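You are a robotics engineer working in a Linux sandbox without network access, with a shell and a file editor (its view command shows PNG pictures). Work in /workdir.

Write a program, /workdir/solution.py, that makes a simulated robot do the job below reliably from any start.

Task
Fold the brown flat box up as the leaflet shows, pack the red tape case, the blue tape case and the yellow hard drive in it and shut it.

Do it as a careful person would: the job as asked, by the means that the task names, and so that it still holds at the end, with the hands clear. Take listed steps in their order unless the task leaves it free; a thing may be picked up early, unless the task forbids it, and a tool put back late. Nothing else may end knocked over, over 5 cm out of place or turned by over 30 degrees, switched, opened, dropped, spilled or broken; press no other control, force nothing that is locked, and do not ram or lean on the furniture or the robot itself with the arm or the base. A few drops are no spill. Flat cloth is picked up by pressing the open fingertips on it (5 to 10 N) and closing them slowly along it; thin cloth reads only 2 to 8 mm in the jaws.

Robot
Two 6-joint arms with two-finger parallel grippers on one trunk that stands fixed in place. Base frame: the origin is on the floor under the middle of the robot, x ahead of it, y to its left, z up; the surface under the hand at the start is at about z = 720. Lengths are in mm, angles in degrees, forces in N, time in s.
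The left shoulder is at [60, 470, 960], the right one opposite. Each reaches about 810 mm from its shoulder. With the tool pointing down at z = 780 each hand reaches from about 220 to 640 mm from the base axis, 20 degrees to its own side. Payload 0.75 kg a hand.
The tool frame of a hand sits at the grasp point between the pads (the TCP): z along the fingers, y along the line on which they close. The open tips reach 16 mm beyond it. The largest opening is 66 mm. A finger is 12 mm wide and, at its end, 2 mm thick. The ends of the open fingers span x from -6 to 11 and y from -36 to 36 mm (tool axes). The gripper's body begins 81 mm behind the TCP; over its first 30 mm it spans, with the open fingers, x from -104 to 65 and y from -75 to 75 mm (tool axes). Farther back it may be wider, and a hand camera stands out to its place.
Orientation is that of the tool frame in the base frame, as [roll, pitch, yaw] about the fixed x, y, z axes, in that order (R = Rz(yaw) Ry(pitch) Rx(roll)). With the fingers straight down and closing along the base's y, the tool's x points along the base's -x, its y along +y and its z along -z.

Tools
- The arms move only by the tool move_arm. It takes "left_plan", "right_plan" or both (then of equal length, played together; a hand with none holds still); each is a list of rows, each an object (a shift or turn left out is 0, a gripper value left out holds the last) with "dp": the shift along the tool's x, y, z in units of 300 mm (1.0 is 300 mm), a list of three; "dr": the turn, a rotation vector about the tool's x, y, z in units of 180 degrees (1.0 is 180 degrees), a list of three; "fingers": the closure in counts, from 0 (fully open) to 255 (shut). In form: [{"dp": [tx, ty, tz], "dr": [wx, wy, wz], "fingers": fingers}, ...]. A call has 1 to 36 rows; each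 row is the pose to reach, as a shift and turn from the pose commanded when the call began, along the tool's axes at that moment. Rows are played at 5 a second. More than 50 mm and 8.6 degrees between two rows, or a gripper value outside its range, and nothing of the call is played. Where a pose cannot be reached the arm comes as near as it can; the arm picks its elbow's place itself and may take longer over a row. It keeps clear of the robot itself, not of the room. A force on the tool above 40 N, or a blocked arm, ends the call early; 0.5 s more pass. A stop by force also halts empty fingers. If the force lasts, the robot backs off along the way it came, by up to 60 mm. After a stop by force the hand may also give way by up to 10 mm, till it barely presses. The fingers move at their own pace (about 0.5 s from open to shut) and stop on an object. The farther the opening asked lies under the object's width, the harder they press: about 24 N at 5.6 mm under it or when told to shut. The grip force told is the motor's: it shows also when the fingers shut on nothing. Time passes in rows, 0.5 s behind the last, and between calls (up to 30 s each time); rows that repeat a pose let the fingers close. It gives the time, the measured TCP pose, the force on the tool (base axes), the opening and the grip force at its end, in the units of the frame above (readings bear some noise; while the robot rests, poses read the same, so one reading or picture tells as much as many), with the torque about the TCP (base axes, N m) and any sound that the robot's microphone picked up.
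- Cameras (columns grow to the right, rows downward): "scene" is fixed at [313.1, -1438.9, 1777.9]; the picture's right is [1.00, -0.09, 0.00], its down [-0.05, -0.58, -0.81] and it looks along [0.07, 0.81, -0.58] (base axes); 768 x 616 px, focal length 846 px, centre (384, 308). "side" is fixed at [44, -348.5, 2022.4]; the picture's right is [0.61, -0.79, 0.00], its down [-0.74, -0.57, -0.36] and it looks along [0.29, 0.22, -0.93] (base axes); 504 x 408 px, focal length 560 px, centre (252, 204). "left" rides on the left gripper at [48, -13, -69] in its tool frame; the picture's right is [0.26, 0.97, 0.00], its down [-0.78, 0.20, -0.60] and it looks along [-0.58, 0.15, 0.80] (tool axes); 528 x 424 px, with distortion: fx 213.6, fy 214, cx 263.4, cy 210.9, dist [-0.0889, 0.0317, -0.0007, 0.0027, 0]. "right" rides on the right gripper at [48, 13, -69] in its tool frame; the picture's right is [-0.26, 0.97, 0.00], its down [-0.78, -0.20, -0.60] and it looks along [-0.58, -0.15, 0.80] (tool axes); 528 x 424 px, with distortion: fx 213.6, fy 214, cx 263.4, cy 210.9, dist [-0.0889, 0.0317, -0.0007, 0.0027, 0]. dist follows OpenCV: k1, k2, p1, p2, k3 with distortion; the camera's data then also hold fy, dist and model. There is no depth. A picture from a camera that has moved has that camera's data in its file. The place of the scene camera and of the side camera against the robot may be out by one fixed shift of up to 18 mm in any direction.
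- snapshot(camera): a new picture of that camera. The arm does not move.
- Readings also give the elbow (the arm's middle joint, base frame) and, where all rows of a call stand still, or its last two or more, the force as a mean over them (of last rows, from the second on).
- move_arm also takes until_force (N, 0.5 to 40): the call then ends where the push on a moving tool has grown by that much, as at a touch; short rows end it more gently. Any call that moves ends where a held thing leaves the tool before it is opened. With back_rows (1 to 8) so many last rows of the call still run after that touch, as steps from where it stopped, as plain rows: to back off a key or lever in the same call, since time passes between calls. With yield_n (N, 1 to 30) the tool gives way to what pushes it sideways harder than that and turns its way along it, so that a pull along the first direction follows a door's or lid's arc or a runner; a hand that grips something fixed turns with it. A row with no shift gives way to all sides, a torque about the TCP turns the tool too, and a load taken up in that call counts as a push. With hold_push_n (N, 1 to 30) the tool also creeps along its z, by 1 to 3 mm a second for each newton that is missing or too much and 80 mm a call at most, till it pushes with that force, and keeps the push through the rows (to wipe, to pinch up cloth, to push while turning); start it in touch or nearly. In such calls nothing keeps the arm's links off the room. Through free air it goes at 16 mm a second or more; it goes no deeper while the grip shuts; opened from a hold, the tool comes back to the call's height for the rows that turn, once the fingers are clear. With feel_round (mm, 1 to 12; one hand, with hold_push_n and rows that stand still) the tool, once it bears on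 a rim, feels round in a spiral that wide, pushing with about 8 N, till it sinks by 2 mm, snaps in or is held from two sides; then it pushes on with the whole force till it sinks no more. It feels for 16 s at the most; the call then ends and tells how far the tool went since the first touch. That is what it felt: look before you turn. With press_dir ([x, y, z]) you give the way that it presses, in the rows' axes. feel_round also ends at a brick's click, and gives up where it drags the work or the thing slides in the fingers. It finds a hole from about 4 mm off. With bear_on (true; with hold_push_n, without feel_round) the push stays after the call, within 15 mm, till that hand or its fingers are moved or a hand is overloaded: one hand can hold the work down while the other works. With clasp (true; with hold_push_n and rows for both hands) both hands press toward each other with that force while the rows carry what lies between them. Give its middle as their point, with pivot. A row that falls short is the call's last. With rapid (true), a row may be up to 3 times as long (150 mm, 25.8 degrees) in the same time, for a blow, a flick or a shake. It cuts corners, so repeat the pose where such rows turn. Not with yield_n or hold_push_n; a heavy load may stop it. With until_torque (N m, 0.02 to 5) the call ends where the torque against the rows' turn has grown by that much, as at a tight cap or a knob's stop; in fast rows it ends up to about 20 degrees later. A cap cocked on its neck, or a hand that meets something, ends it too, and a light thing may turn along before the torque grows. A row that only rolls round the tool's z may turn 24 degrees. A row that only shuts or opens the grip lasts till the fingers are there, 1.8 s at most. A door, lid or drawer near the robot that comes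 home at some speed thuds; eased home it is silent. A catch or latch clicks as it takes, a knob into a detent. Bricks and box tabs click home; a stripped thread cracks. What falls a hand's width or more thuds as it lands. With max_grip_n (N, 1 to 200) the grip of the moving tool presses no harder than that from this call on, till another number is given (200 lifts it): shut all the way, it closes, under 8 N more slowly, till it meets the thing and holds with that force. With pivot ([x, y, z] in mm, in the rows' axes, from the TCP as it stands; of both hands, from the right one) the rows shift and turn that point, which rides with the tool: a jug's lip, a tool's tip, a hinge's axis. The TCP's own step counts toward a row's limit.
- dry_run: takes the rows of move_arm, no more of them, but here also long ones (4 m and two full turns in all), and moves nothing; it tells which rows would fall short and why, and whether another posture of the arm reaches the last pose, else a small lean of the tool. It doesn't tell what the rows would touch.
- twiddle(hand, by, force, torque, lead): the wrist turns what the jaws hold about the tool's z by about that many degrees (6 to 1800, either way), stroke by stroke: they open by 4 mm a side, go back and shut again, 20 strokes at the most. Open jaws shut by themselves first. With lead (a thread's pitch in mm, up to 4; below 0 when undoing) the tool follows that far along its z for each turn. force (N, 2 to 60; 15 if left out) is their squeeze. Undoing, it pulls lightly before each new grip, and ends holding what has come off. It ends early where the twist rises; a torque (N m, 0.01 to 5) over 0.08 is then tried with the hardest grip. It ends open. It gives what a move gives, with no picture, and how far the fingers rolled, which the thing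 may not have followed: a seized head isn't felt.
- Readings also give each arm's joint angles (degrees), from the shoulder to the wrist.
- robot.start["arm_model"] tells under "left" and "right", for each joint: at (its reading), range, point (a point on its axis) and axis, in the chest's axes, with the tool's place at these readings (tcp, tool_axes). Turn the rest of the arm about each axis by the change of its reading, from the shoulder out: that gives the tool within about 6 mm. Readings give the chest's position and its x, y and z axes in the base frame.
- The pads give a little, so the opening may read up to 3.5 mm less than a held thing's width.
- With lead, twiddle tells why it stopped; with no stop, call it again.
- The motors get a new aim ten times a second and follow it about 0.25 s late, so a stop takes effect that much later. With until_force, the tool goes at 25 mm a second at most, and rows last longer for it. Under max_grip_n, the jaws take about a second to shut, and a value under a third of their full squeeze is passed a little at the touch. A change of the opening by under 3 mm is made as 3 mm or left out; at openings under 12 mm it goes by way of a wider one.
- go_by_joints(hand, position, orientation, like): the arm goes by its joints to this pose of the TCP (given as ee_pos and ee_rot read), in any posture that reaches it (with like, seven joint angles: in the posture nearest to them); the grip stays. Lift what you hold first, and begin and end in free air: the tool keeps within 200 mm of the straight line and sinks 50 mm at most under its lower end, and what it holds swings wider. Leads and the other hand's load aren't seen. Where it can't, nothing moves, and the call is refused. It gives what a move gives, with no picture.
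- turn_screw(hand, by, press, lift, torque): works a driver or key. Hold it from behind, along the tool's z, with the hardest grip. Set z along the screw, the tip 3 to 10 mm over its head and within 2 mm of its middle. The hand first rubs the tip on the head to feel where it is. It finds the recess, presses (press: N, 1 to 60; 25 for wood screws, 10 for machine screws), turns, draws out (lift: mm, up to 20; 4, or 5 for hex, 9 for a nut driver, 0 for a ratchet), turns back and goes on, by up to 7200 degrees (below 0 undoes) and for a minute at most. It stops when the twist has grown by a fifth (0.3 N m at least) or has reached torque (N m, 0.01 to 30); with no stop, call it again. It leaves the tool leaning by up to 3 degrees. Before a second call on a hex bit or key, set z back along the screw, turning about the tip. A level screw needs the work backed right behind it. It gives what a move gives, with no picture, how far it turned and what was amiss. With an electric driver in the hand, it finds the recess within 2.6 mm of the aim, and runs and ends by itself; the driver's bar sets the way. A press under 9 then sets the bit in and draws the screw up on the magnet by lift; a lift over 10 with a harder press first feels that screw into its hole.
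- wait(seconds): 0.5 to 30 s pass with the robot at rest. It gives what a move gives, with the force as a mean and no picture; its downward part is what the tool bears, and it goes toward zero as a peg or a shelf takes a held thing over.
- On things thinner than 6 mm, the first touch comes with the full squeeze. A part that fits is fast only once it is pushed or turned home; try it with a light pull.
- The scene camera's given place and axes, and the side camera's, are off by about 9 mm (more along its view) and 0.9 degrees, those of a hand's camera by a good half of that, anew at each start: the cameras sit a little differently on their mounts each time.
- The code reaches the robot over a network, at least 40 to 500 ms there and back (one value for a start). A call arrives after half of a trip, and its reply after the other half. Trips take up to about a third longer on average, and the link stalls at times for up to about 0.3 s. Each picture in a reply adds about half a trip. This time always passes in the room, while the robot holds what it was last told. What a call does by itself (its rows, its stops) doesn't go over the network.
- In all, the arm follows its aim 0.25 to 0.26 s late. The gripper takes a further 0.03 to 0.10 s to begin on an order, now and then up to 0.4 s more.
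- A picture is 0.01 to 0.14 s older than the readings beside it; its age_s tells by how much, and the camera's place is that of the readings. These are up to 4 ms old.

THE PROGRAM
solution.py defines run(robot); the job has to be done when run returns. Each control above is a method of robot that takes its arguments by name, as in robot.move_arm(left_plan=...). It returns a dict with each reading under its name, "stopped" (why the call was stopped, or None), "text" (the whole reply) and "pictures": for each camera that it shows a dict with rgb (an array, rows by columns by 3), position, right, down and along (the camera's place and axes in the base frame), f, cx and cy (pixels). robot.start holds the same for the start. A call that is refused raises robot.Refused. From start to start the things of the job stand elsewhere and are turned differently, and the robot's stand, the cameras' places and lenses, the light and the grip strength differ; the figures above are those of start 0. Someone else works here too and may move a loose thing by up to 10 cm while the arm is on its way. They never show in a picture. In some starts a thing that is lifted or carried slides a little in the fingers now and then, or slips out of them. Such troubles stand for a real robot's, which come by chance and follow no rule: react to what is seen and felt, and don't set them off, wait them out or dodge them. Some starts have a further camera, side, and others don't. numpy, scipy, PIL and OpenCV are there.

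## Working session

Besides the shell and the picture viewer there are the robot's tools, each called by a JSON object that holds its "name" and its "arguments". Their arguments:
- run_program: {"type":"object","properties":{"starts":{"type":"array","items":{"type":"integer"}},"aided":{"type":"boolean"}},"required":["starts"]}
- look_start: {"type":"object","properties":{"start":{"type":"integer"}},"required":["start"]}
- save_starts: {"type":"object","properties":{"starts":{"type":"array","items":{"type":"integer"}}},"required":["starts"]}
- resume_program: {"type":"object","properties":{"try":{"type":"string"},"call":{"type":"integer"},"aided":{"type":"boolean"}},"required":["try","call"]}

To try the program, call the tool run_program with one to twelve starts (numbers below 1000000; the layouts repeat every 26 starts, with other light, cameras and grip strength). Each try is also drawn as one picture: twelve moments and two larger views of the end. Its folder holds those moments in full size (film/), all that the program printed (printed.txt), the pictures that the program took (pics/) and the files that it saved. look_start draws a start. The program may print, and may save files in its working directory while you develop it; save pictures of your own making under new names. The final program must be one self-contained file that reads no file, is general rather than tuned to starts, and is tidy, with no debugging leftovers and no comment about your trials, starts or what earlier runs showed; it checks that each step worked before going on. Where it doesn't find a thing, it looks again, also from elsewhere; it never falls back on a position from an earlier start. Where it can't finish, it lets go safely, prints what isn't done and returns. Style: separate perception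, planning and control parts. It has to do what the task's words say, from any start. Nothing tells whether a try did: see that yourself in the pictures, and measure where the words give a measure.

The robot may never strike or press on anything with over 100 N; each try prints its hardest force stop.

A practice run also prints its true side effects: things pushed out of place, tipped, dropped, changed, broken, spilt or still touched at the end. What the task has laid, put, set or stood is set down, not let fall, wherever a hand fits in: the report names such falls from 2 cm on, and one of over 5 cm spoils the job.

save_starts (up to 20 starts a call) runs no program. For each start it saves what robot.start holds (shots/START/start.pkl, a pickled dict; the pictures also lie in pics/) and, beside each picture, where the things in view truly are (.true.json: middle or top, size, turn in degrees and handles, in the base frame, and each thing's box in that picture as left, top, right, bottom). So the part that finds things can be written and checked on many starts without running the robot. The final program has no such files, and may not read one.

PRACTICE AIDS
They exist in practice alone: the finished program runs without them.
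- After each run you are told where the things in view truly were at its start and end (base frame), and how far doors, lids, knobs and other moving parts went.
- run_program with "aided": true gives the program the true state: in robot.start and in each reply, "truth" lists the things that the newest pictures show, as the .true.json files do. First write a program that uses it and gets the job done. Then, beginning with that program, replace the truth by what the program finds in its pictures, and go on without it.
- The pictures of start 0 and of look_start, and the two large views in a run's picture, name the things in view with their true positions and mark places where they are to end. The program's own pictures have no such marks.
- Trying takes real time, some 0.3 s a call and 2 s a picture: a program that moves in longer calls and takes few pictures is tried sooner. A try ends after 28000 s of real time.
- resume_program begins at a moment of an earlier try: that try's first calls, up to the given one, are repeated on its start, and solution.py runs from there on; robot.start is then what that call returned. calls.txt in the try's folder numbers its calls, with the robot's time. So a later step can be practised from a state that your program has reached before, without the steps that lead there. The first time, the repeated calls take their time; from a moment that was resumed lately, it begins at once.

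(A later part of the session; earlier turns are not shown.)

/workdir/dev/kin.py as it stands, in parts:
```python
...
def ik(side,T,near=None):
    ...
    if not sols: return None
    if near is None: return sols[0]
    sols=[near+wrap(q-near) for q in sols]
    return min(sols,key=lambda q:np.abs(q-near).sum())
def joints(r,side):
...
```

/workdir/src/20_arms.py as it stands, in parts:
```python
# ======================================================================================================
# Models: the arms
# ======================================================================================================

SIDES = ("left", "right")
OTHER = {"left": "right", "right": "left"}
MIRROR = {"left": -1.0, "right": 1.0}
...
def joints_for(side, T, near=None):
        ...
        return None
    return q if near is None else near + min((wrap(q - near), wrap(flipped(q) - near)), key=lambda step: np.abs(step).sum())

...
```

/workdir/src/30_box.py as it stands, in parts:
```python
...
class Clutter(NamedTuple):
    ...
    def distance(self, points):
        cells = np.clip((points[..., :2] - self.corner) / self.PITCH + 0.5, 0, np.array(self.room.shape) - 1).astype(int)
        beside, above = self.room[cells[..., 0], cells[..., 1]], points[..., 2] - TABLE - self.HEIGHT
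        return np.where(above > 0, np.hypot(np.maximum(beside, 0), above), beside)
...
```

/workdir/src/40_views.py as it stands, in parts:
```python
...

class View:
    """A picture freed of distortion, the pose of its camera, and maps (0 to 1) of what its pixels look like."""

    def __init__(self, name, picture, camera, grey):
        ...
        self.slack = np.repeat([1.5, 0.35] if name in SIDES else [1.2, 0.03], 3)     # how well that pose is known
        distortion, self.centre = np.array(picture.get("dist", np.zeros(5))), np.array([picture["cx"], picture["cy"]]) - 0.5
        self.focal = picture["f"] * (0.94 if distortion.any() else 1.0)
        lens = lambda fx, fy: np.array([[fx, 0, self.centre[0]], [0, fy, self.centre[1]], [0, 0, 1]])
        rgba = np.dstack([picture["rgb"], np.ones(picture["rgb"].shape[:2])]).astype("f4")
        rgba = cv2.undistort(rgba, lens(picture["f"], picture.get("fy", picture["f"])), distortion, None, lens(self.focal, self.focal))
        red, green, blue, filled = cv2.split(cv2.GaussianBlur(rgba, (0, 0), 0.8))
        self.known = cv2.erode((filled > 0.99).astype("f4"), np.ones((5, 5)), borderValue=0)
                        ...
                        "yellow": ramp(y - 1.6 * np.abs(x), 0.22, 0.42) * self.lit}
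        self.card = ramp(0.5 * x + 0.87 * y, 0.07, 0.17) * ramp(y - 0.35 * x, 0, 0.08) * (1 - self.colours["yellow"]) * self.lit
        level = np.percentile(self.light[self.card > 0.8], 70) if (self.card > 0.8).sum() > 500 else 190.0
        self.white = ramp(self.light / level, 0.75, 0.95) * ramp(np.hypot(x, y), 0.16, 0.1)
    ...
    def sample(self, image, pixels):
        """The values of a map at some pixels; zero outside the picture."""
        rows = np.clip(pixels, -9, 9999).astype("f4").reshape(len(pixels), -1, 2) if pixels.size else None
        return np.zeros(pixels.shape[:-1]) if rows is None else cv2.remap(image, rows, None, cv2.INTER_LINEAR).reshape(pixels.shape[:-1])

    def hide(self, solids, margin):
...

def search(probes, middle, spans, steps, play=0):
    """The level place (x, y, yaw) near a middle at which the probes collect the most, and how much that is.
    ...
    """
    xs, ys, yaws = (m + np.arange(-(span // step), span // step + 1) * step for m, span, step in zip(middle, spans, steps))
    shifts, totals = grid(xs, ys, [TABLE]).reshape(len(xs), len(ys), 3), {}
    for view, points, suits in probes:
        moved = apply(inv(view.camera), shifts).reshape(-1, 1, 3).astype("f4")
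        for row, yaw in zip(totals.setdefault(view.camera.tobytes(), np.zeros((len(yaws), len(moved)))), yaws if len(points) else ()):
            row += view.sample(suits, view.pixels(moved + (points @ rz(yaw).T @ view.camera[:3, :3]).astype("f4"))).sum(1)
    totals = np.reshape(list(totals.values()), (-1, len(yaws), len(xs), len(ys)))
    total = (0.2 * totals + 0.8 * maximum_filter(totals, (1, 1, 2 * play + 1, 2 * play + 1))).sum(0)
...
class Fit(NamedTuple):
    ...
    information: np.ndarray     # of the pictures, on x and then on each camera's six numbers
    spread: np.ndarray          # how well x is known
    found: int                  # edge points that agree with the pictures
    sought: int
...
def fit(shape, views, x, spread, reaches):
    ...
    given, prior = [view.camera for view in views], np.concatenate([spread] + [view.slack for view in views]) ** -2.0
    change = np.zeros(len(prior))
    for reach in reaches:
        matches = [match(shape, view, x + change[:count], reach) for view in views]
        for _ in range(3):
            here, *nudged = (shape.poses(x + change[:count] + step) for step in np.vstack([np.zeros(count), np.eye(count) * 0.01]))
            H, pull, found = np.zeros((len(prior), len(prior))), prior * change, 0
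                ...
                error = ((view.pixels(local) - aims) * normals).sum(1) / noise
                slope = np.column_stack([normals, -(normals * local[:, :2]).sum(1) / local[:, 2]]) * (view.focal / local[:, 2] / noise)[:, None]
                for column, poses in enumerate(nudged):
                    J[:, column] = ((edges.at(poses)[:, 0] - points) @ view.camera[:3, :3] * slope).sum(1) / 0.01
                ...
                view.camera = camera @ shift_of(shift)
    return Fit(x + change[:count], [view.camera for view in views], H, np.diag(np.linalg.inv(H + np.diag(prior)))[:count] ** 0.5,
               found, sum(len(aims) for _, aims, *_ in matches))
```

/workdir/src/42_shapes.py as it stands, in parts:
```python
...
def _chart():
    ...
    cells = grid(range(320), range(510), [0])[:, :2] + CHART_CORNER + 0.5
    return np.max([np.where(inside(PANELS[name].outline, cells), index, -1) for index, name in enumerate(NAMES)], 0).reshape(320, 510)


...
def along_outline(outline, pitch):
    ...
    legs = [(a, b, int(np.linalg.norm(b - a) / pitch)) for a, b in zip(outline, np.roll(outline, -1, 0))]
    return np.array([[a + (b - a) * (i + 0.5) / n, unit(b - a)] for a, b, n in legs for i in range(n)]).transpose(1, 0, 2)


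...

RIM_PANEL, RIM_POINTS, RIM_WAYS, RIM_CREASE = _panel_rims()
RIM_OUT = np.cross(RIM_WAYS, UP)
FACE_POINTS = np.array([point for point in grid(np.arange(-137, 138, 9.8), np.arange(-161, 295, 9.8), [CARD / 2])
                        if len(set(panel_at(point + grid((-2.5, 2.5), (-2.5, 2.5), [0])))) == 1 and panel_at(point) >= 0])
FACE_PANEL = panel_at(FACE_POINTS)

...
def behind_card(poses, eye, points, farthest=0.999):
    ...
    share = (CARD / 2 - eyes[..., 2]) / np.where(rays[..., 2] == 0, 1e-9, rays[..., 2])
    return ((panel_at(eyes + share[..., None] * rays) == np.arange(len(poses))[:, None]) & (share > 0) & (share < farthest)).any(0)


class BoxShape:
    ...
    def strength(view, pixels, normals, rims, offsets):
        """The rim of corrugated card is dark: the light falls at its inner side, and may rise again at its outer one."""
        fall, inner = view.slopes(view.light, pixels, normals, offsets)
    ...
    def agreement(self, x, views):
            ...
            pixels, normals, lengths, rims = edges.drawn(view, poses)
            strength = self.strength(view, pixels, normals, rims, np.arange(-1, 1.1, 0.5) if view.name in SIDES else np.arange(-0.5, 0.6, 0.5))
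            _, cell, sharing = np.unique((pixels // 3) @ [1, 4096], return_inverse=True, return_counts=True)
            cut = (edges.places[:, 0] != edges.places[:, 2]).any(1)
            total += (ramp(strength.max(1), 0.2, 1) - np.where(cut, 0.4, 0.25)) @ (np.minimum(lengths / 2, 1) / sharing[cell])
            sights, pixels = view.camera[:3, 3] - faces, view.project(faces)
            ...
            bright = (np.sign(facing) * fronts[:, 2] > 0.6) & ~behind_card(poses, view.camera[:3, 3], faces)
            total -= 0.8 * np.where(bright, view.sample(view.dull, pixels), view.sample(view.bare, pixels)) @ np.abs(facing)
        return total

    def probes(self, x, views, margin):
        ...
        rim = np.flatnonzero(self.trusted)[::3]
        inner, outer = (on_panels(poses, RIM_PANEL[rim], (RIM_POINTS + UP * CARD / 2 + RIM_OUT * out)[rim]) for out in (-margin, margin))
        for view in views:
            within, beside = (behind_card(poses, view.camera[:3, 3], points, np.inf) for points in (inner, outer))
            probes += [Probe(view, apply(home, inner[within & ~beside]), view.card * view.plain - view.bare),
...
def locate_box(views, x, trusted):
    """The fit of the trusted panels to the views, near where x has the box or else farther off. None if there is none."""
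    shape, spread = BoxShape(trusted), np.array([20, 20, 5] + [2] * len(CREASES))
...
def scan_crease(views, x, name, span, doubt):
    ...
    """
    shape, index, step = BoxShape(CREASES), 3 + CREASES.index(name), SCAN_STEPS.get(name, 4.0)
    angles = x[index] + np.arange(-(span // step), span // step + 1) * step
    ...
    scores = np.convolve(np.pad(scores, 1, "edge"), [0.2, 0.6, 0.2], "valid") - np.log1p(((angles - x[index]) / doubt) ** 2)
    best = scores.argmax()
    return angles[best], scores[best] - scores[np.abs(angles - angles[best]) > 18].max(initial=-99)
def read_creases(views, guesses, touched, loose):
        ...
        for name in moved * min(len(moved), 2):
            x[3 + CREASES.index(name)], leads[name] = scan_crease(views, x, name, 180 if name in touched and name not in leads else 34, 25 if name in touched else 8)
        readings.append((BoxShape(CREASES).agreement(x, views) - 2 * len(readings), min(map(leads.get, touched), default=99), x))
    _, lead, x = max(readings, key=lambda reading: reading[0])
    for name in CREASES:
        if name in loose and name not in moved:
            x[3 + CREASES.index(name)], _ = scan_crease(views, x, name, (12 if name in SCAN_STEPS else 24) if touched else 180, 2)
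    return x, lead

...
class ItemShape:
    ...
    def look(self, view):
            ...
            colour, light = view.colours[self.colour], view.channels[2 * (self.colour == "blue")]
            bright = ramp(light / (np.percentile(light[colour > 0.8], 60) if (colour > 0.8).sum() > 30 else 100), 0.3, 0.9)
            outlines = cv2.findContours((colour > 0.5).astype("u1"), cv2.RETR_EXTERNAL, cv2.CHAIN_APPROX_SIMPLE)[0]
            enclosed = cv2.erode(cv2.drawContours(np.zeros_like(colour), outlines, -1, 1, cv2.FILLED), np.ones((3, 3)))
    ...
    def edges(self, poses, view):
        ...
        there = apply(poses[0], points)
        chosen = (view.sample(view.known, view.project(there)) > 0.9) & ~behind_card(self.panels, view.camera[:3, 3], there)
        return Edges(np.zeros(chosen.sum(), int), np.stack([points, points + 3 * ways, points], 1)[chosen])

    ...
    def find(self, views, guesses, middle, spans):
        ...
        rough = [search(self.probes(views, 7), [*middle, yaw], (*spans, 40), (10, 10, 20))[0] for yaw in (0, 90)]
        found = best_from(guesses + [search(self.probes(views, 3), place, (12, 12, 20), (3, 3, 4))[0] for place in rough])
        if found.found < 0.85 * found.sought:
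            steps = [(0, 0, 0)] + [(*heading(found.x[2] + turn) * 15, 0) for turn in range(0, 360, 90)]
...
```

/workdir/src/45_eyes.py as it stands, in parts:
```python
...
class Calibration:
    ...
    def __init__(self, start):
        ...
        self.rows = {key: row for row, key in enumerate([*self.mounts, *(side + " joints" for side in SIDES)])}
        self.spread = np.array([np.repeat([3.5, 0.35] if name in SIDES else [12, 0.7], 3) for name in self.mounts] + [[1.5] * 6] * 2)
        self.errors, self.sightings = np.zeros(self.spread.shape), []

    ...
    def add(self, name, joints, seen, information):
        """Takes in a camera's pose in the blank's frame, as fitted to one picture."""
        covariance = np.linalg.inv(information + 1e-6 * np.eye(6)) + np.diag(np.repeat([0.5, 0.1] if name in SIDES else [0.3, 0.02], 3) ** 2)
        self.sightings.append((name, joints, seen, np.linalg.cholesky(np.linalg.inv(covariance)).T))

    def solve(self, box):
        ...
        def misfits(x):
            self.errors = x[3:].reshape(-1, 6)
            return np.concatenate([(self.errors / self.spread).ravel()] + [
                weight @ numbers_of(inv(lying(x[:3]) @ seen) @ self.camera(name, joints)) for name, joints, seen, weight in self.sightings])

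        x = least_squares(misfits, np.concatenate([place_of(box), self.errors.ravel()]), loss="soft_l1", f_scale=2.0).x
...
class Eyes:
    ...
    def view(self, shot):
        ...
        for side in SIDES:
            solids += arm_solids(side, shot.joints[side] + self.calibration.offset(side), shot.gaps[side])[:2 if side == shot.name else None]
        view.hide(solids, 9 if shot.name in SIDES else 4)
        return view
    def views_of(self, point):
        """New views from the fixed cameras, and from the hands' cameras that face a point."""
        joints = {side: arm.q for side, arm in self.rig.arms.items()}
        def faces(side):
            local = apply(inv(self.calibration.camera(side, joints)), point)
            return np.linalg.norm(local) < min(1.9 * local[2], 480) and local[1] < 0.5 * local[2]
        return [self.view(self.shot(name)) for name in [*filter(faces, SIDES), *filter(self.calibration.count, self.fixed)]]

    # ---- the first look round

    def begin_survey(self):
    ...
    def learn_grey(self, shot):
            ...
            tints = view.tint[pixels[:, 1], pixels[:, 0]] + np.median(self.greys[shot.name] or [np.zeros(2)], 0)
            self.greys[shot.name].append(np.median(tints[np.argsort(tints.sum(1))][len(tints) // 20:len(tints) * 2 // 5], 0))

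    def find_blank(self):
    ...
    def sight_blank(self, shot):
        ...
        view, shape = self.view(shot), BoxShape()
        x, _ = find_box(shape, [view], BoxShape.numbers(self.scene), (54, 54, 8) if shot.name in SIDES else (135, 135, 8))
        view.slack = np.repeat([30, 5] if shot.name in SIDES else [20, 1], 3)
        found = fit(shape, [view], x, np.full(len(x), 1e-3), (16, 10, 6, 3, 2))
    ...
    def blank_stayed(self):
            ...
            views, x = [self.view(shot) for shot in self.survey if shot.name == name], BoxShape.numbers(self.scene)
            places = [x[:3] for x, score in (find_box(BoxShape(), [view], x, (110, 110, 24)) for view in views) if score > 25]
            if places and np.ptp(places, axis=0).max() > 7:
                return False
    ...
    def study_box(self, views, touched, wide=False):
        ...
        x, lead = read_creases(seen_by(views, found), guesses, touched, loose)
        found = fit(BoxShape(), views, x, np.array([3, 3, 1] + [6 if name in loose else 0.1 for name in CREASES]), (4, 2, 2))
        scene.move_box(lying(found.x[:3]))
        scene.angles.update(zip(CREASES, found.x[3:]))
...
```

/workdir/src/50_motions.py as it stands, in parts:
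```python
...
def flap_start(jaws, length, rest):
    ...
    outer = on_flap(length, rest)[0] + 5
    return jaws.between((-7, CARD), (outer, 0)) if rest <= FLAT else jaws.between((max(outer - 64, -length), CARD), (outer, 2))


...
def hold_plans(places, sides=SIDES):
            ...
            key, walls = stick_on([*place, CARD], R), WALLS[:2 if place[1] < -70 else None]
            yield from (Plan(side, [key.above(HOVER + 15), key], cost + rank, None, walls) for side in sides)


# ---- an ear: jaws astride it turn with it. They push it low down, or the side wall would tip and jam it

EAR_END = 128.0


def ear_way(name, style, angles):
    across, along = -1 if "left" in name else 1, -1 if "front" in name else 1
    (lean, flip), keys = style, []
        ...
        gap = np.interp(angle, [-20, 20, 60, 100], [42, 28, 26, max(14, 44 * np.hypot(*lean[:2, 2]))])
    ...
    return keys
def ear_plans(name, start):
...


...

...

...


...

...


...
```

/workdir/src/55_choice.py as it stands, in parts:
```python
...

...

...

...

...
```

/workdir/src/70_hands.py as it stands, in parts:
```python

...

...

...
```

```bash
cd /workdir/dev; cp sol.py /tmp/sol_old.py; cat > /tmp/e2.py <<'E'
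from ed import *
f='src/20_arms.py'
sub(f,'''    return q if near is None else near + min((wrap(q - near), wrap(flipped(q) - near)), key=lambda step: np.abs(step).sum())''',
'''    if near is None:
        return q
    return near + min((wrap(q - near), wrap(flipped(q) - near)), key=lambda step: np.abs(step).sum())''')
f='src/30_box.py'
sub(f,'''        cells = np.clip((points[..., :2] - self.corner) / self.PITCH + 0.5, 0, np.array(self.room.shape) - 1).astype(int)
''','''        last = np.array(self.room.shape) - 1
        cells = np.clip((points[..., :2] - self.corner) / self.PITCH + 0.5, 0, last).astype(int)
''')
f='src/40_views.py'
sub(f,'''        distortion, self.centre = np.array(picture.get("dist", np.zeros(5))), np.array([picture["cx"], picture["cy"]]) - 0.5
        self.focal = picture["f"] * (0.94 if distortion.any() else 1.0)
        lens = lambda fx, fy: np.array([[fx, 0, self.centre[0]], [0, fy, self.centre[1]], [0, 0, 1]])
        rgba = np.dstack([picture["rgb"], np.ones(picture["rgb"].shape[:2])]).astype("f4")
        rgba = cv2.undistort(rgba, lens(picture["f"], picture.get("fy", picture["f"])), distortion, None, lens(self.focal, self.focal))
''','''        distortion = np.array(picture.get("dist", np.zeros(5)))
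        self.centre = np.array([picture["cx"], picture["cy"]]) - 0.5
        self.focal = picture["f"] * (0.94 if distortion.any() else 1.0)
        lens = lens_matrix(picture["f"], picture.get("fy", picture["f"]), self.centre)
        rgba = np.dstack([picture["rgb"], np.ones(picture["rgb"].shape[:2])]).astype("f4")
        rgba = cv2.undistort(rgba, lens, distortion, None, lens_matrix(self.focal, self.focal, self.centre))
''')
sub(f,'''class View:
''','''def lens_matrix(fx, fy, centre):
    return np.array([[fx, 0, centre[0]], [0, fy, centre[1]], [0, 0, 1]])


class View:
''')
sub(f,'''        self.card = ramp(0.5 * x + 0.87 * y, 0.07, 0.17) * ramp(y - 0.35 * x, 0, 0.08) * (1 - self.colours["yellow"]) * self.lit
''','''        warm = ramp(0.5 * x + 0.87 * y, 0.07, 0.17) * ramp(y - 0.35 * x, 0, 0.08)
        self.card = warm * (1 - self.colours["yellow"]) * self.lit
''')
sub(f,'''        rows = np.clip(pixels, -9, 9999).astype("f4").reshape(len(pixels), -1, 2) if pixels.size else None
        return np.zeros(pixels.shape[:-1]) if rows is None else cv2.remap(image, rows, None, cv2.INTER_LINEAR).reshape(pixels.shape[:-1])
''','''        if not pixels.size:
            return np.zeros(pixels.shape[:-1])
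        rows = np.clip(pixels, -9, 9999).astype("f4").reshape(len(pixels), -1, 2)
        return cv2.remap(image, rows, None, cv2.INTER_LINEAR).reshape(pixels.shape[:-1])
''')
sub(f,'''    xs, ys, yaws = (m + np.arange(-(span // step), span // step + 1) * step for m, span, step in zip(middle, spans, steps))
''','''    xs, ys, yaws = map(steps_round, middle, spans, steps)
''')
sub(f,'''def search(probes,''','''def steps_round(middle, span, step):
    return middle + np.arange(-(span // step), span // step + 1) * step


def search(probes,''')
sub(f,'''        for row, yaw in zip(totals.setdefault(view.camera.tobytes(), np.zeros((len(yaws), len(moved)))), yaws if len(points) else ()):
            row += view.sample(suits, view.pixels(moved + (points @ rz(yaw).T @ view.camera[:3, :3]).astype("f4"))).sum(1)
''','''        collected = totals.setdefault(view.camera.tobytes(), np.zeros((len(yaws), len(moved))))
        for turn, yaw in enumerate(yaws if len(points) else ()):
            turned = (points @ rz(yaw).T @ view.camera[:3, :3]).astype("f4")
            collected[turn] += view.sample(suits, view.pixels(moved + turned)).sum(1)
''')
sub(f,'''    change = np.zeros(len(prior))
''','''    change, nudges = np.zeros(len(prior)), np.vstack([np.zeros(count), np.eye(count) * 0.01])
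''')
sub(f,'''for step in np.vstack([np.zeros(count), np.eye(count) * 0.01]))''','''for step in nudges)''')
sub(f,'''                slope = np.column_stack([normals, -(normals * local[:, :2]).sum(1) / local[:, 2]]) * (view.focal / local[:, 2] / noise)[:, None]
''','''                scale = (view.focal / local[:, 2] / noise)[:, None]
                slope = np.column_stack([normals, -(normals * local[:, :2]).sum(1) / local[:, 2]]) * scale
''')
sub(f,'''    return Fit(x + change[:count], [view.camera for view in views], H, np.diag(np.linalg.inv(H + np.diag(prior)))[:count] ** 0.5,
               found, sum(len(aims) for _, aims, *_ in matches))''','''    sought = sum(len(aims) for _, aims, *_ in matches)
    return Fit(x + change[:count], [view.camera for view in views], H, found, sought)''')
sub(f,'''    spread: np.ndarray          # how well x is known
''','')
f='src/42_shapes.py'
sub(f,'''    return np.max([np.where(inside(PANELS[name].outline, cells), index, -1) for index, name in enumerate(NAMES)], 0).reshape(320, 510)
''','''    layers = [np.where(inside(PANELS[name].outline, cells), index, -1) for index, name in enumerate(NAMES)]
    return np.max(layers, 0).reshape(320, 510)
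''')
sub(f,'''    return np.array([[a + (b - a) * (i + 0.5) / n, unit(b - a)] for a, b, n in legs for i in range(n)]).transpose(1, 0, 2)
''','''    pairs = [[a + (b - a) * (i + 0.5) / n, unit(b - a)] for a, b, n in legs for i in range(n)]
    return np.array(pairs).transpose(1, 0, 2)
''')
sub(f,'''RIM_PANEL, RIM_POINTS,''','''def _face_points():
    """Points all over the blank, each well within its panel."""
    points, round_them = grid(np.arange(-137, 138, 9.8), np.arange(-161, 295, 9.8), [CARD / 2]), grid(*[(-2.5, 2.5)] * 2, [0])
    return np.array([point for point in points if len(set(panel_at(point + round_them))) == 1 and panel_at(point) >= 0])


RIM_PANEL, RIM_POINTS,''')
sub(f,'''    points, round_them = grid(np.arange(-137, 138, 9.8), np.arange(-161, 295, 9.8), [CARD / 2]), grid(*[(-2.5, 2.5)] * 2, [0])
    return np.array([point for point in points if len(set(panel_at(point + round_them))) == 1 and panel_at(point) >= 0])''',
'''    points = grid(np.arange(-137, 138, 9.8), np.arange(-161, 295, 9.8), [CARD / 2])
    near = grid((-2.5, 2.5), (-2.5, 2.5), [0])
    return np.array([point for point in points if len(set(panel_at(point + near))) == 1 and panel_at(point) >= 0])''')
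between(f,'''FACE_POINTS = np.array(''','''FACE_PANEL = ''','''FACE_POINTS = _face_points()
''')
sub(f,'''    return ((panel_at(eyes + share[..., None] * rays) == np.arange(len(poses))[:, None]) & (share > 0) & (share < farthest)).any(0)
''','''    hits = panel_at(eyes + share[..., None] * rays) == np.arange(len(poses))[:, None]
    return (hits & (share > 0) & (share < farthest)).any(0)
''')
sub(f,'''"""The rim of corrugated card is dark: the light falls at its inner side, and may rise again at its outer one."""''','''"""The rim of corrugated card is dark: the light falls at its inner side, and may rise at its outer one."""''')
sub(f,'''            strength = self.strength(view, pixels, normals, rims, np.arange(-1, 1.1, 0.5) if view.name in SIDES else np.arange(-0.5, 0.6, 0.5))
''','''            offsets = steps_round(0, 1.0 if view.name in SIDES else 0.5, 0.5)
            strength = ramp(self.strength(view, pixels, normals, rims, offsets).max(1), 0.2, 1)
''')
sub(f,'''(ramp(strength.max(1), 0.2, 1) - np.where(cut''','''(strength - np.where(cut''')
sub(f,'''            total -= 0.8 * np.where(bright, view.sample(view.dull, pixels), view.sample(view.bare, pixels)) @ np.abs(facing)
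''','''            unlike = np.where(bright, view.sample(view.dull, pixels), view.sample(view.bare, pixels))
            total -= 0.8 * unlike @ np.abs(facing)
''')
sub(f,'''        inner, outer = (on_panels(poses, RIM_PANEL[rim], (RIM_POINTS + UP * CARD / 2 + RIM_OUT * out)[rim]) for out in (-margin, margin))
''','''        inner, outer = (on_panels(poses, RIM_PANEL[rim], (RIM_POINTS + UP * CARD / 2 + RIM_OUT * out)[rim])
                        for out in (-margin, margin))
''')
sub(f,'''"""The fit of the trusted panels to the views, near where x has the box or else farther off. None if there is none."""''','''"""The fit of the trusted panels to the views, near where x has the box or else farther off; or None."""''')
between(f,'''    shape, index, step = BoxShape(CREASES)''','''    best = scores.argmax()''','''    def possible(angle):
        within = (-64 if name in EARS else -6) < angle < (112 if name == "inner" else 104)
        return within and (name not in FRONT or can_rest({**dict(zip(CREASES, x[3:])), name: angle}))

    shape, index = BoxShape(CREASES), 3 + CREASES.index(name)
    angles = steps_round(x[index], span, SCAN_STEPS.get(name, 4.0))
    angles = np.array([angle for angle in angles if possible(angle) or angle == x[index]])
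    scores = np.array([shape.agreement(np.where(np.arange(len(x)) == index, angle, x), views) for angle in angles])
    scores = np.convolve(np.pad(scores, 1, "edge"), [0.2, 0.6, 0.2], "valid")
    scores -= np.log1p(((angles - x[index]) / doubt) ** 2)
''')
sub(f,'''            x[3 + CREASES.index(name)], leads[name] = scan_crease(views, x, name, 180 if name in touched and name not in leads else 34, 25 if name in touched else 8)
        readings.append((BoxShape(CREASES).agreement(x, views) - 2 * len(readings), min(map(leads.get, touched), default=99), x))
''','''            span, doubt = 180 if name in touched and name not in leads else 34, 25 if name in touched else 8
            x[3 + CREASES.index(name)], leads[name] = scan_crease(views, x, name, span, doubt)
        score = BoxShape(CREASES).agreement(x, views) - 2 * len(readings)
        readings.append((score, min(map(leads.get, touched), default=99), x))
''')
sub(f,'''            x[3 + CREASES.index(name)], _ = scan_crease(views, x, name, (12 if name in SCAN_STEPS else 24) if touched else 180, 2)
''','''            span = (12 if name in SCAN_STEPS else 24) if touched else 180
            x[3 + CREASES.index(name)], _ = scan_crease(views, x, name, span, 2)
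''')
sub(f,'''            bright = ramp(light / (np.percentile(light[colour > 0.8], 60) if (colour > 0.8).sum() > 30 else 100), 0.3, 0.9)
''','''            level = np.percentile(light[colour > 0.8], 60) if (colour > 0.8).sum() > 30 else 100
            bright = ramp(light / level, 0.3, 0.9)
''')
sub(f,'''        chosen = (view.sample(view.known, view.project(there)) > 0.9) & ~behind_card(self.panels, view.camera[:3, 3], there)
''','''        hidden = behind_card(self.panels, view.camera[:3, 3], there)
        chosen = (view.sample(view.known, view.project(there)) > 0.9) & ~hidden
''')
sub(f,'''        found = best_from(guesses + [search(self.probes(views, 3), place, (12, 12, 20), (3, 3, 4))[0] for place in rough])
''','''        fine = [search(self.probes(views, 3), place, (12, 12, 20), (3, 3, 4))[0] for place in rough]
        found = best_from(guesses + fine)
''')
f='src/45_eyes.py'
sub(f,'''        self.spread = np.array([np.repeat([3.5, 0.35] if name in SIDES else [12, 0.7], 3) for name in self.mounts] + [[1.5] * 6] * 2)
''','''        mounted = [np.repeat([3.5, 0.35] if name in SIDES else [12, 0.7], 3) for name in self.mounts]
        self.spread = np.array(mounted + [[1.5] * 6] * 2)
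''')
sub(f,'''        covariance = np.linalg.inv(information + 1e-6 * np.eye(6)) + np.diag(np.repeat([0.5, 0.1] if name in SIDES else [0.3, 0.02], 3) ** 2)
''','''        play = np.repeat([0.5, 0.1] if name in SIDES else [0.3, 0.02], 3)
        covariance = np.linalg.inv(information + 1e-6 * np.eye(6)) + np.diag(play ** 2)
''')
sub(f,'''            return np.concatenate([(self.errors / self.spread).ravel()] + [
                weight @ numbers_of(inv(lying(x[:3]) @ seen) @ self.camera(name, joints)) for name, joints, seen, weight in self.sightings])
''','''            misses = [weight @ numbers_of(inv(lying(x[:3]) @ seen) @ self.camera(name, joints))
                      for name, joints, seen, weight in self.sightings]
            return np.concatenate([(self.errors / self.spread).ravel(), *misses])
''')
sub(f,'''            solids += arm_solids(side, shot.joints[side] + self.calibration.offset(side), shot.gaps[side])[:2 if side == shot.name else None]
''','''            arm = arm_solids(side, shot.joints[side] + self.calibration.offset(side), shot.gaps[side])
            solids += arm[:2] if side == shot.name else arm
''')
sub(f,'''        joints = {side: arm.q for side, arm in self.rig.arms.items()}
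        def faces(side):
            local = apply(inv(self.calibration.camera(side, joints)), point)
            return np.linalg.norm(local) < min(1.9 * local[2], 480) and local[1] < 0.5 * local[2]
        return [self.view(self.shot(name)) for name in [*filter(faces, SIDES), *filter(self.calibration.count, self.fixed)]]
''','''        def faces(side):
            local = apply(inv(self.calibration.camera(side, {side: self.rig.arms[side].q})), point)
            return np.linalg.norm(local) < min(1.9 * local[2], 480) and local[1] < 0.5 * local[2]

        cameras = [*filter(faces, SIDES), *filter(self.calibration.count, self.fixed)]
        return [self.view(self.shot(name)) for name in cameras]
''')
sub(f,'''            self.greys[shot.name].append(np.median(tints[np.argsort(tints.sum(1))][len(tints) // 20:len(tints) * 2 // 5], 0))
''','''            coolest = tints[np.argsort(tints.sum(1))][len(tints) // 20:len(tints) * 2 // 5]
            self.greys[shot.name].append(np.median(coolest, 0))
''')
sub(f,'''        x, _ = find_box(shape, [view], BoxShape.numbers(self.scene), (54, 54, 8) if shot.name in SIDES else (135, 135, 8))
''','''        spans = (54, 54, 8) if shot.name in SIDES else (135, 135, 8)
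        x, _ = find_box(shape, [view], BoxShape.numbers(self.scene), spans)
''')
sub(f,'''            places = [x[:3] for x, score in (find_box(BoxShape(), [view], x, (110, 110, 24)) for view in views) if score > 25]
''','''            finds = [find_box(BoxShape(), [view], x, (110, 110, 24)) for view in views]
            places = [numbers[:3] for numbers, score in finds if score > 25]
''')
sub(f,'''        found = fit(BoxShape(), views, x, np.array([3, 3, 1] + [6 if name in loose else 0.1 for name in CREASES]), (4, 2, 2))
''','''        spread = np.array([3, 3, 1] + [6 if name in loose else 0.1 for name in CREASES])
        found = fit(BoxShape(), views, x, spread, (4, 2, 2))
''')
f='src/50_motions.py'
sub(f,'''    return jaws.between((-7, CARD), (outer, 0)) if rest <= FLAT else jaws.between((max(outer - 64, -length), CARD), (outer, 2))
''','''    if rest <= FLAT:
        return jaws.between((-7, CARD), (outer, 0))
    return jaws.between((max(outer - 64, -length), CARD), (outer, 2))
''')
sub(f,'''        outer = np.array([101.5 * across, 73.2 * along, 9 + 6 * abs(R[2, 0])]) + 43 * outward(angle + 90) + 1.5 * outward(angle)
''','''        corner = np.array([101.5 * across, 73.2 * along, 9 + 6 * abs(R[2, 0])])
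        outer = corner + 43 * outward(angle + 90) + 1.5 * outward(angle)
''')
sub(f,'''        for side in SIDES if tilt or not slant else ():
            yield Plan(side, [keys[0].above(HOVER + 10), *keys, keys[2].above(HOVER + 10)], tilt / 10 + abs(slant) / 20, (lean, flip))
''','''        keys = [keys[0].above(HOVER + 10), *keys, keys[2].above(HOVER + 10)]
        if tilt or not slant:
            yield from (Plan(side, keys, tilt / 10 + abs(slant) / 20, (lean, flip)) for side in SIDES)
''')
sub(f,'''        keys.append(jaws.inner_at(middle - 15 * heading(slope - 90), slope - 90, 30.0, min(angle, 8) * heading(angle + 90)))
''','''        push = min(angle, 8) * heading(angle + 90)
        keys.append(jaws.inner_at(middle - 15 * heading(slope - 90), slope - 90, 30.0, push))
''')
sub(f,'''            return jaws.inner_at(np.add(middle, [0, height]) - gap / 2 * heading(tilt), tilt, gap, push)._replace(at=0.0)
''','''            inner = np.add(middle, [0, height]) - gap / 2 * heading(tilt)
            return jaws.inner_at(inner, tilt, gap, push)._replace(at=0.0)

''')
sub(f,'''        keys.append(Key(tips_at([pinch[0], -96 * across, pinch[1]], R), 28.0, np.array([push[0], 0, push[1]])).moved(frame))
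''','''        tool = tips_at([pinch[0], -96 * across, pinch[1]], R)
        keys.append(Key(tool, 28.0, np.array([push[0], 0, push[1]])).moved(frame))
''')
sub(f,'''        keys = [backed_off(key, 70), on_tuck(jaws, AJAR, tuck - 30, 16), on_tuck(jaws, TUCKED, TUCK_IN), on_shut_lid(jaws)]
        yield Plan("left", [key.above(HOVER), *keys, key], cost, jaws)
''','''        tucking = [on_tuck(jaws, AJAR, tuck - 30, 16), on_tuck(jaws, TUCKED, TUCK_IN), on_shut_lid(jaws)]
        yield Plan("left", [key.above(HOVER), backed_off(key, 70), *tucking, key], cost, jaws)
''')
sub(f,'''        keys = [touch.moved(start).above(HOVER), touch.moved(start), touch.moved(end).above(26), touch.moved(end).above(HOVER)]
''','''        first, last = touch.moved(start), touch.moved(end)
        keys = [first.above(HOVER), first, last.above(26), last.above(HOVER)]
''')
sub(f,'''    return jaws.outer_at(on_flap(24, upright) + (11 + 0.6 * max(upright - angle, 0)) * heading(upright - 90), upright - 90,
                         25 + 0.6 * abs(upright - angle))
''','''    outer = on_flap(24, upright) + (11 + 0.6 * max(upright - angle, 0)) * heading(upright - 90)
    return jaws.outer_at(outer, upright - 90, 25 + 0.6 * abs(upright - angle))
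''')
f='src/55_choice.py'
sub(f,'''        self.poses = np.array([[key.pose for key in (plan.keys + plan.keys[-1:] * longest)[:longest]] for plan in self.plans])
''','''        padded = [(plan.keys + plan.keys[-1:] * longest)[:longest] for plan in self.plans]
        self.poses = np.array([[key.pose for key in keys] for keys in padded])
''')
sub(f,'''        queue = sorted((self.costs[index] - min(rooms[index], COMFORT), index, None) for index in np.flatnonzero(rooms >= needed))
''','''        hopes = self.costs - np.minimum(rooms, COMFORT)
        queue = sorted((hopes[index], index, None) for index in np.flatnonzero(rooms >= needed))
''')
sub(f,'''        self.holds = {side: Options(plans, scene) for side in SIDES if (plans := [plan for plan in step.hold if plan.side == side])}
''','''        holds = {side: [plan for plan in step.hold if plan.side == side] for side in SIDES}
        self.holds = {side: Options(plans, scene) for side, plans in holds.items() if plans}
''')
sub(f,'''        holds, best, best_score = {side: options.ranked(scene, needed) for side, options in self.holds.items()}, None, -np.inf
''','''        holds = {side: options.ranked(scene, needed) for side, options in self.holds.items()}
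        best, best_score = None, -np.inf
''')
sub(f,'''                cost, room = work.plan.cost + hold.plan.cost, min(work.room, hold.room, COMFORT, self.hand_gap(work, hold) - 22)
''','''                cost = work.plan.cost + hold.plan.cost
                room = min(work.room, hold.room, COMFORT, self.hand_gap(work, hold) - 22)
''')
sub(f,'''    others = [other for key, other in scene.obstacles().items() if key not in (name, support)] + scene.panel_blocks(PANELS)
''','''    others = [other for key, other in scene.obstacles().items() if key not in (name, support)]
    others += scene.panel_blocks(PANELS)
''')
sub(f,'''        return ((board.distance(core + shift) < 0).all() if support else (core + shift)[:, 0].min() > scene.edge) and all(
            other.distance(block.corners + shift).min() > 14 for other in others)
''','''        borne = (board.distance(core + shift) < 0).all() if support else (core + shift)[:, 0].min() > scene.edge
        return borne and all(other.distance(block.corners + shift).min() > 14 for other in others)
''')
sub(f,'''for place in way[::-3][::-1]]
        def carried(plan):
            keys = plan.keys + [plan.keys[-1].moved(move) for move in moves] + [plan.keys[0].moved(moves[-1])]
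            return plan._replace(keys=keys, avoid=())
''','''for place in way[::-3][::-1]]

        def carried(plan):
            keys = plan.keys + [plan.keys[-1].moved(move) for move in moves] + [plan.keys[0].moved(moves[-1])]
            return plan._replace(keys=keys, avoid=())

''')
f='src/60_control.py'
sub(f,'''"""Moves the hands in time through their keys (in the base frame), by about 'step' mm and 'turn' degrees a row."""''','''"""Moves the hands together through keys in the base frame, by about 'step' mm and 'turn' degrees a row."""''')
sub(f,'''            size = max(max(*np.divide(apart(last.pose, key.pose), (step, turn)), np.linalg.norm(key.push - last.push) / 7)
                       for _, last, key in legs)
            count = int(np.ceil(max(size, 1) - 0.05))
''','''            sizes = [(*apart(last.pose, key.pose), np.linalg.norm(key.push - last.push)) for _, last, key in legs]
            count = int(np.ceil(max(np.divide(sizes, (step, turn, 7)).max(), 1) - 0.05))
''')
f='src/70_hands.py'
sub(f,'''        self.rig.follow(side, [key, key.above(3), free.above(6), free.above(12), free.above(height)], step=20, max_grip_n=200)
''','''        keys = [key, key.above(3), free.above(6), free.above(12), free.above(height)]
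        self.rig.follow(side, keys, step=20, max_grip_n=200)
''')
sub(f,'''        return fingers[:, 2].min() < TABLE + 70 or min(block.distance(fingers).min() for block in self.scene.panel_blocks(PANELS)) < 25
''','''        distance = min(block.distance(fingers).min() for block in self.scene.panel_blocks(PANELS))
        return fingers[:, 2].min() < TABLE + 70 or distance < 25
''')
sub(f,'''        return not self.hold or (choice.plan.side != self.hold.side and choice.shape.distance_to_arm(self.arms[self.hold.side].shape) > 25)
''','''        if not self.hold:
            return True
        return choice.plan.side != self.hold.side and choice.shape.distance_to_arm(self.arms[self.hold.side].shape) > 25
''')
sub(f,'''        for wide in (False, True):
            if self.look_round(middle_of(self.scene, touched), touched, lambda views: self.eyes.study_box(views, touched, wide)):
''','''        for wide in (False, True):
            target = middle_of(self.scene, touched)
            if self.look_round(target, touched, lambda views: self.eyes.study_box(views, touched, wide)):
''')
sub(f,'''            if not pick or pick.room < (2 if moves == 0 else 0 if moves < 3 else SCANT):
                if (later and self.make_room(room_for(self.scene, [step, *later])) or self.make_room(room_for(self.scene, [step]))
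                        or not pick and (self.make_room(room_for(self.scene, [step]), SCANT) or self.draw_board_aside(step))):
                    moves += 1
                    continue
''','''            cramped = not pick or pick.room < (2 if moves == 0 else 0 if moves < 3 else SCANT)
            if cramped and self.rearrange(step, later, last_resort=not pick):
                moves += 1
                continue
''')
sub(f,'''    def arrive(self,''','''    def rearrange(self, step, later, last_resort):
        """Moves something to give a step more room. Tells whether there was such a move."""
        if later and self.make_room(room_for(self.scene, [step, *later])):
            return True
        rating = room_for(self.scene, [step])
        return self.make_room(rating) or last_resort and (self.make_room(rating, SCANT) or self.draw_board_aside(step))

    def arrive(self,''')
sub(f,'''        self.rig.follow(side, [key.pressing(press).moved(lying(place)) for place in way], step=16, turn=4, fingers=False)
''','''        keys = [key.pressing(press).moved(lying(place)) for place in way]
        self.rig.follow(side, keys, step=16, turn=4, fingers=False)
''')
f='src/80_fold.py'
sub(f,'''


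LOCKED = {"front": 89.0, "top": 81.0, "inner": 97.0, **dict.fromkeys(["left side", "right side", "left front ear", "right front ear"], 90.0)}
''','''
LOCKED = {"front": 89.0, "top": 81.0, "inner": 97.0,
          **dict.fromkeys(["left side", "right side", "left front ear", "right front ear"], 90.0)}
''')
sub(f,'''"""Works on a crease until it rests at a goal. An attempt that ends just short of the goal lowers it a little."""''','''"""Works on a crease until it rests at a goal. An attempt that ends just short of it lowers it a little."""''')
sub(f,'''        jaws = self.hands.prepare(Step(list(front_lift_plans(top)), REAR_HOLDS), Step(list(front_plans(28)), REAR_HOLDS)).style
''','''        lifting, rolling = (Step(list(plans), REAR_HOLDS) for plans in (front_lift_plans(top), front_plans(28)))
        jaws = self.hands.prepare(lifting, rolling).style
''')
between(f,'''

HOLDS = list(hold_plans(''','''REAR_HOLDS = list(''','''

''')
sub(f,'''

REAR_HOLDS = list(hold_plans([(0, 30), (0, 48), (40, 40), (-40, 40)], ["right"]))''','')
sub('src/70_hands.py','''FLOOR_HANDLES = [plan for plan in hold_plans([(0, 0), (60, 0)]) if plan.cost < 3.5]


''','')
sub('src/50_motions.py','''for side in sides)

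''','''for side in sides)


HOLDS = list(hold_plans([(0, 0), (0, -40), (0, 45), (45, 0), (-45, 0), (50, -35), (-50, -35)]))
FRONT_HOLDS = [plan._replace(cost=plan.cost + 5)
               for plan in hold_plans([(0, -98), (0, -145), (50, -145), (-50, -145)], ["left"])]
REAR_HOLDS = list(hold_plans([(0, 30), (0, 48), (40, 40), (-40, 40)], ["right"]))
FLOOR_HANDLES = [plan for plan in hold_plans([(0, 0), (60, 0)]) if plan.cost < 3.5]

''')
f='src/85_pack.py'
sub(f,'''            self.until(lambda: np.abs(self.corners(name)[:, 0]).max() < WING_ROOM, lambda: self.draw_in(name), f"draw the {name} in", 4)
''','''            self.until(lambda: np.abs(self.corners(name)[:, 0]).max() < WING_ROOM,
                       lambda: self.draw_in(name), f"draw the {name} in", 4)
''')
sub(f,'''        return apply(inv(self.scene.box) @ self.scene.items[name], grid((-0.5, 0.5), (-0.5, 0.5), [0]) * [length, width, 0])
''','''        corners = grid((-0.5, 0.5), (-0.5, 0.5), [0]) * [length, width, 0]
        return apply(inv(self.scene.box) @ self.scene.items[name], corners)
''')
sub('src/70_hands.py','''class Hands:
''','''# ======================================================================================================
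# Control: the moves that all steps share
# ======================================================================================================

class Hands:
''')
sub('src/70_hands.py','''"""The moves that all steps share: going to the work, landing, holding the box down and sliding it."""''','''"""Going to the work, landing, looking, holding the box down and sliding it."""''')
E
PYTHONPATH=.:$PYTHONPATH python3 /tmp/e2.py; grep -n '\.spread' ../src/*.py | head; cat /tmp/dryreal.txt | cut -c1-330; ps aux | grep dryreal | head -3
```

```text
../src/45_eyes.py:18:        self.spread = np.array(mounted + [[1.5] * 6] * 2)
../src/45_eyes.py:19:        self.errors, self.sightings = np.zeros(self.spread.shape), []
../src/45_eyes.py:43:            return np.concatenate([(self.errors / self.spread).ravel(), *misses])
../src/85_pack.py:42:            self.spread()
074_start61  0 ok sim 976 cpu 29 up: r>376,-47,188 r>361,-32,196| in: r>386,-33,180| wall: r>356,-15,164 r>326,0,156| flaps: l>386,0,188
074_start54  0 ok sim 999 cpu 50 up: r>420,-212,187| in: r>378,-198,171| wall: r>391,-135,139| flaps: r>436,-135,171| ears: r>357,-137,163| box: r>312,-62,187 r>342,-77,187
074_start72  0 ok sim 972 cpu 42 up: l>378,-31,164| in: r>387,-15,180| wall: l>356,-26,156 r>356,3,148| flaps: l>401,3,180
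```

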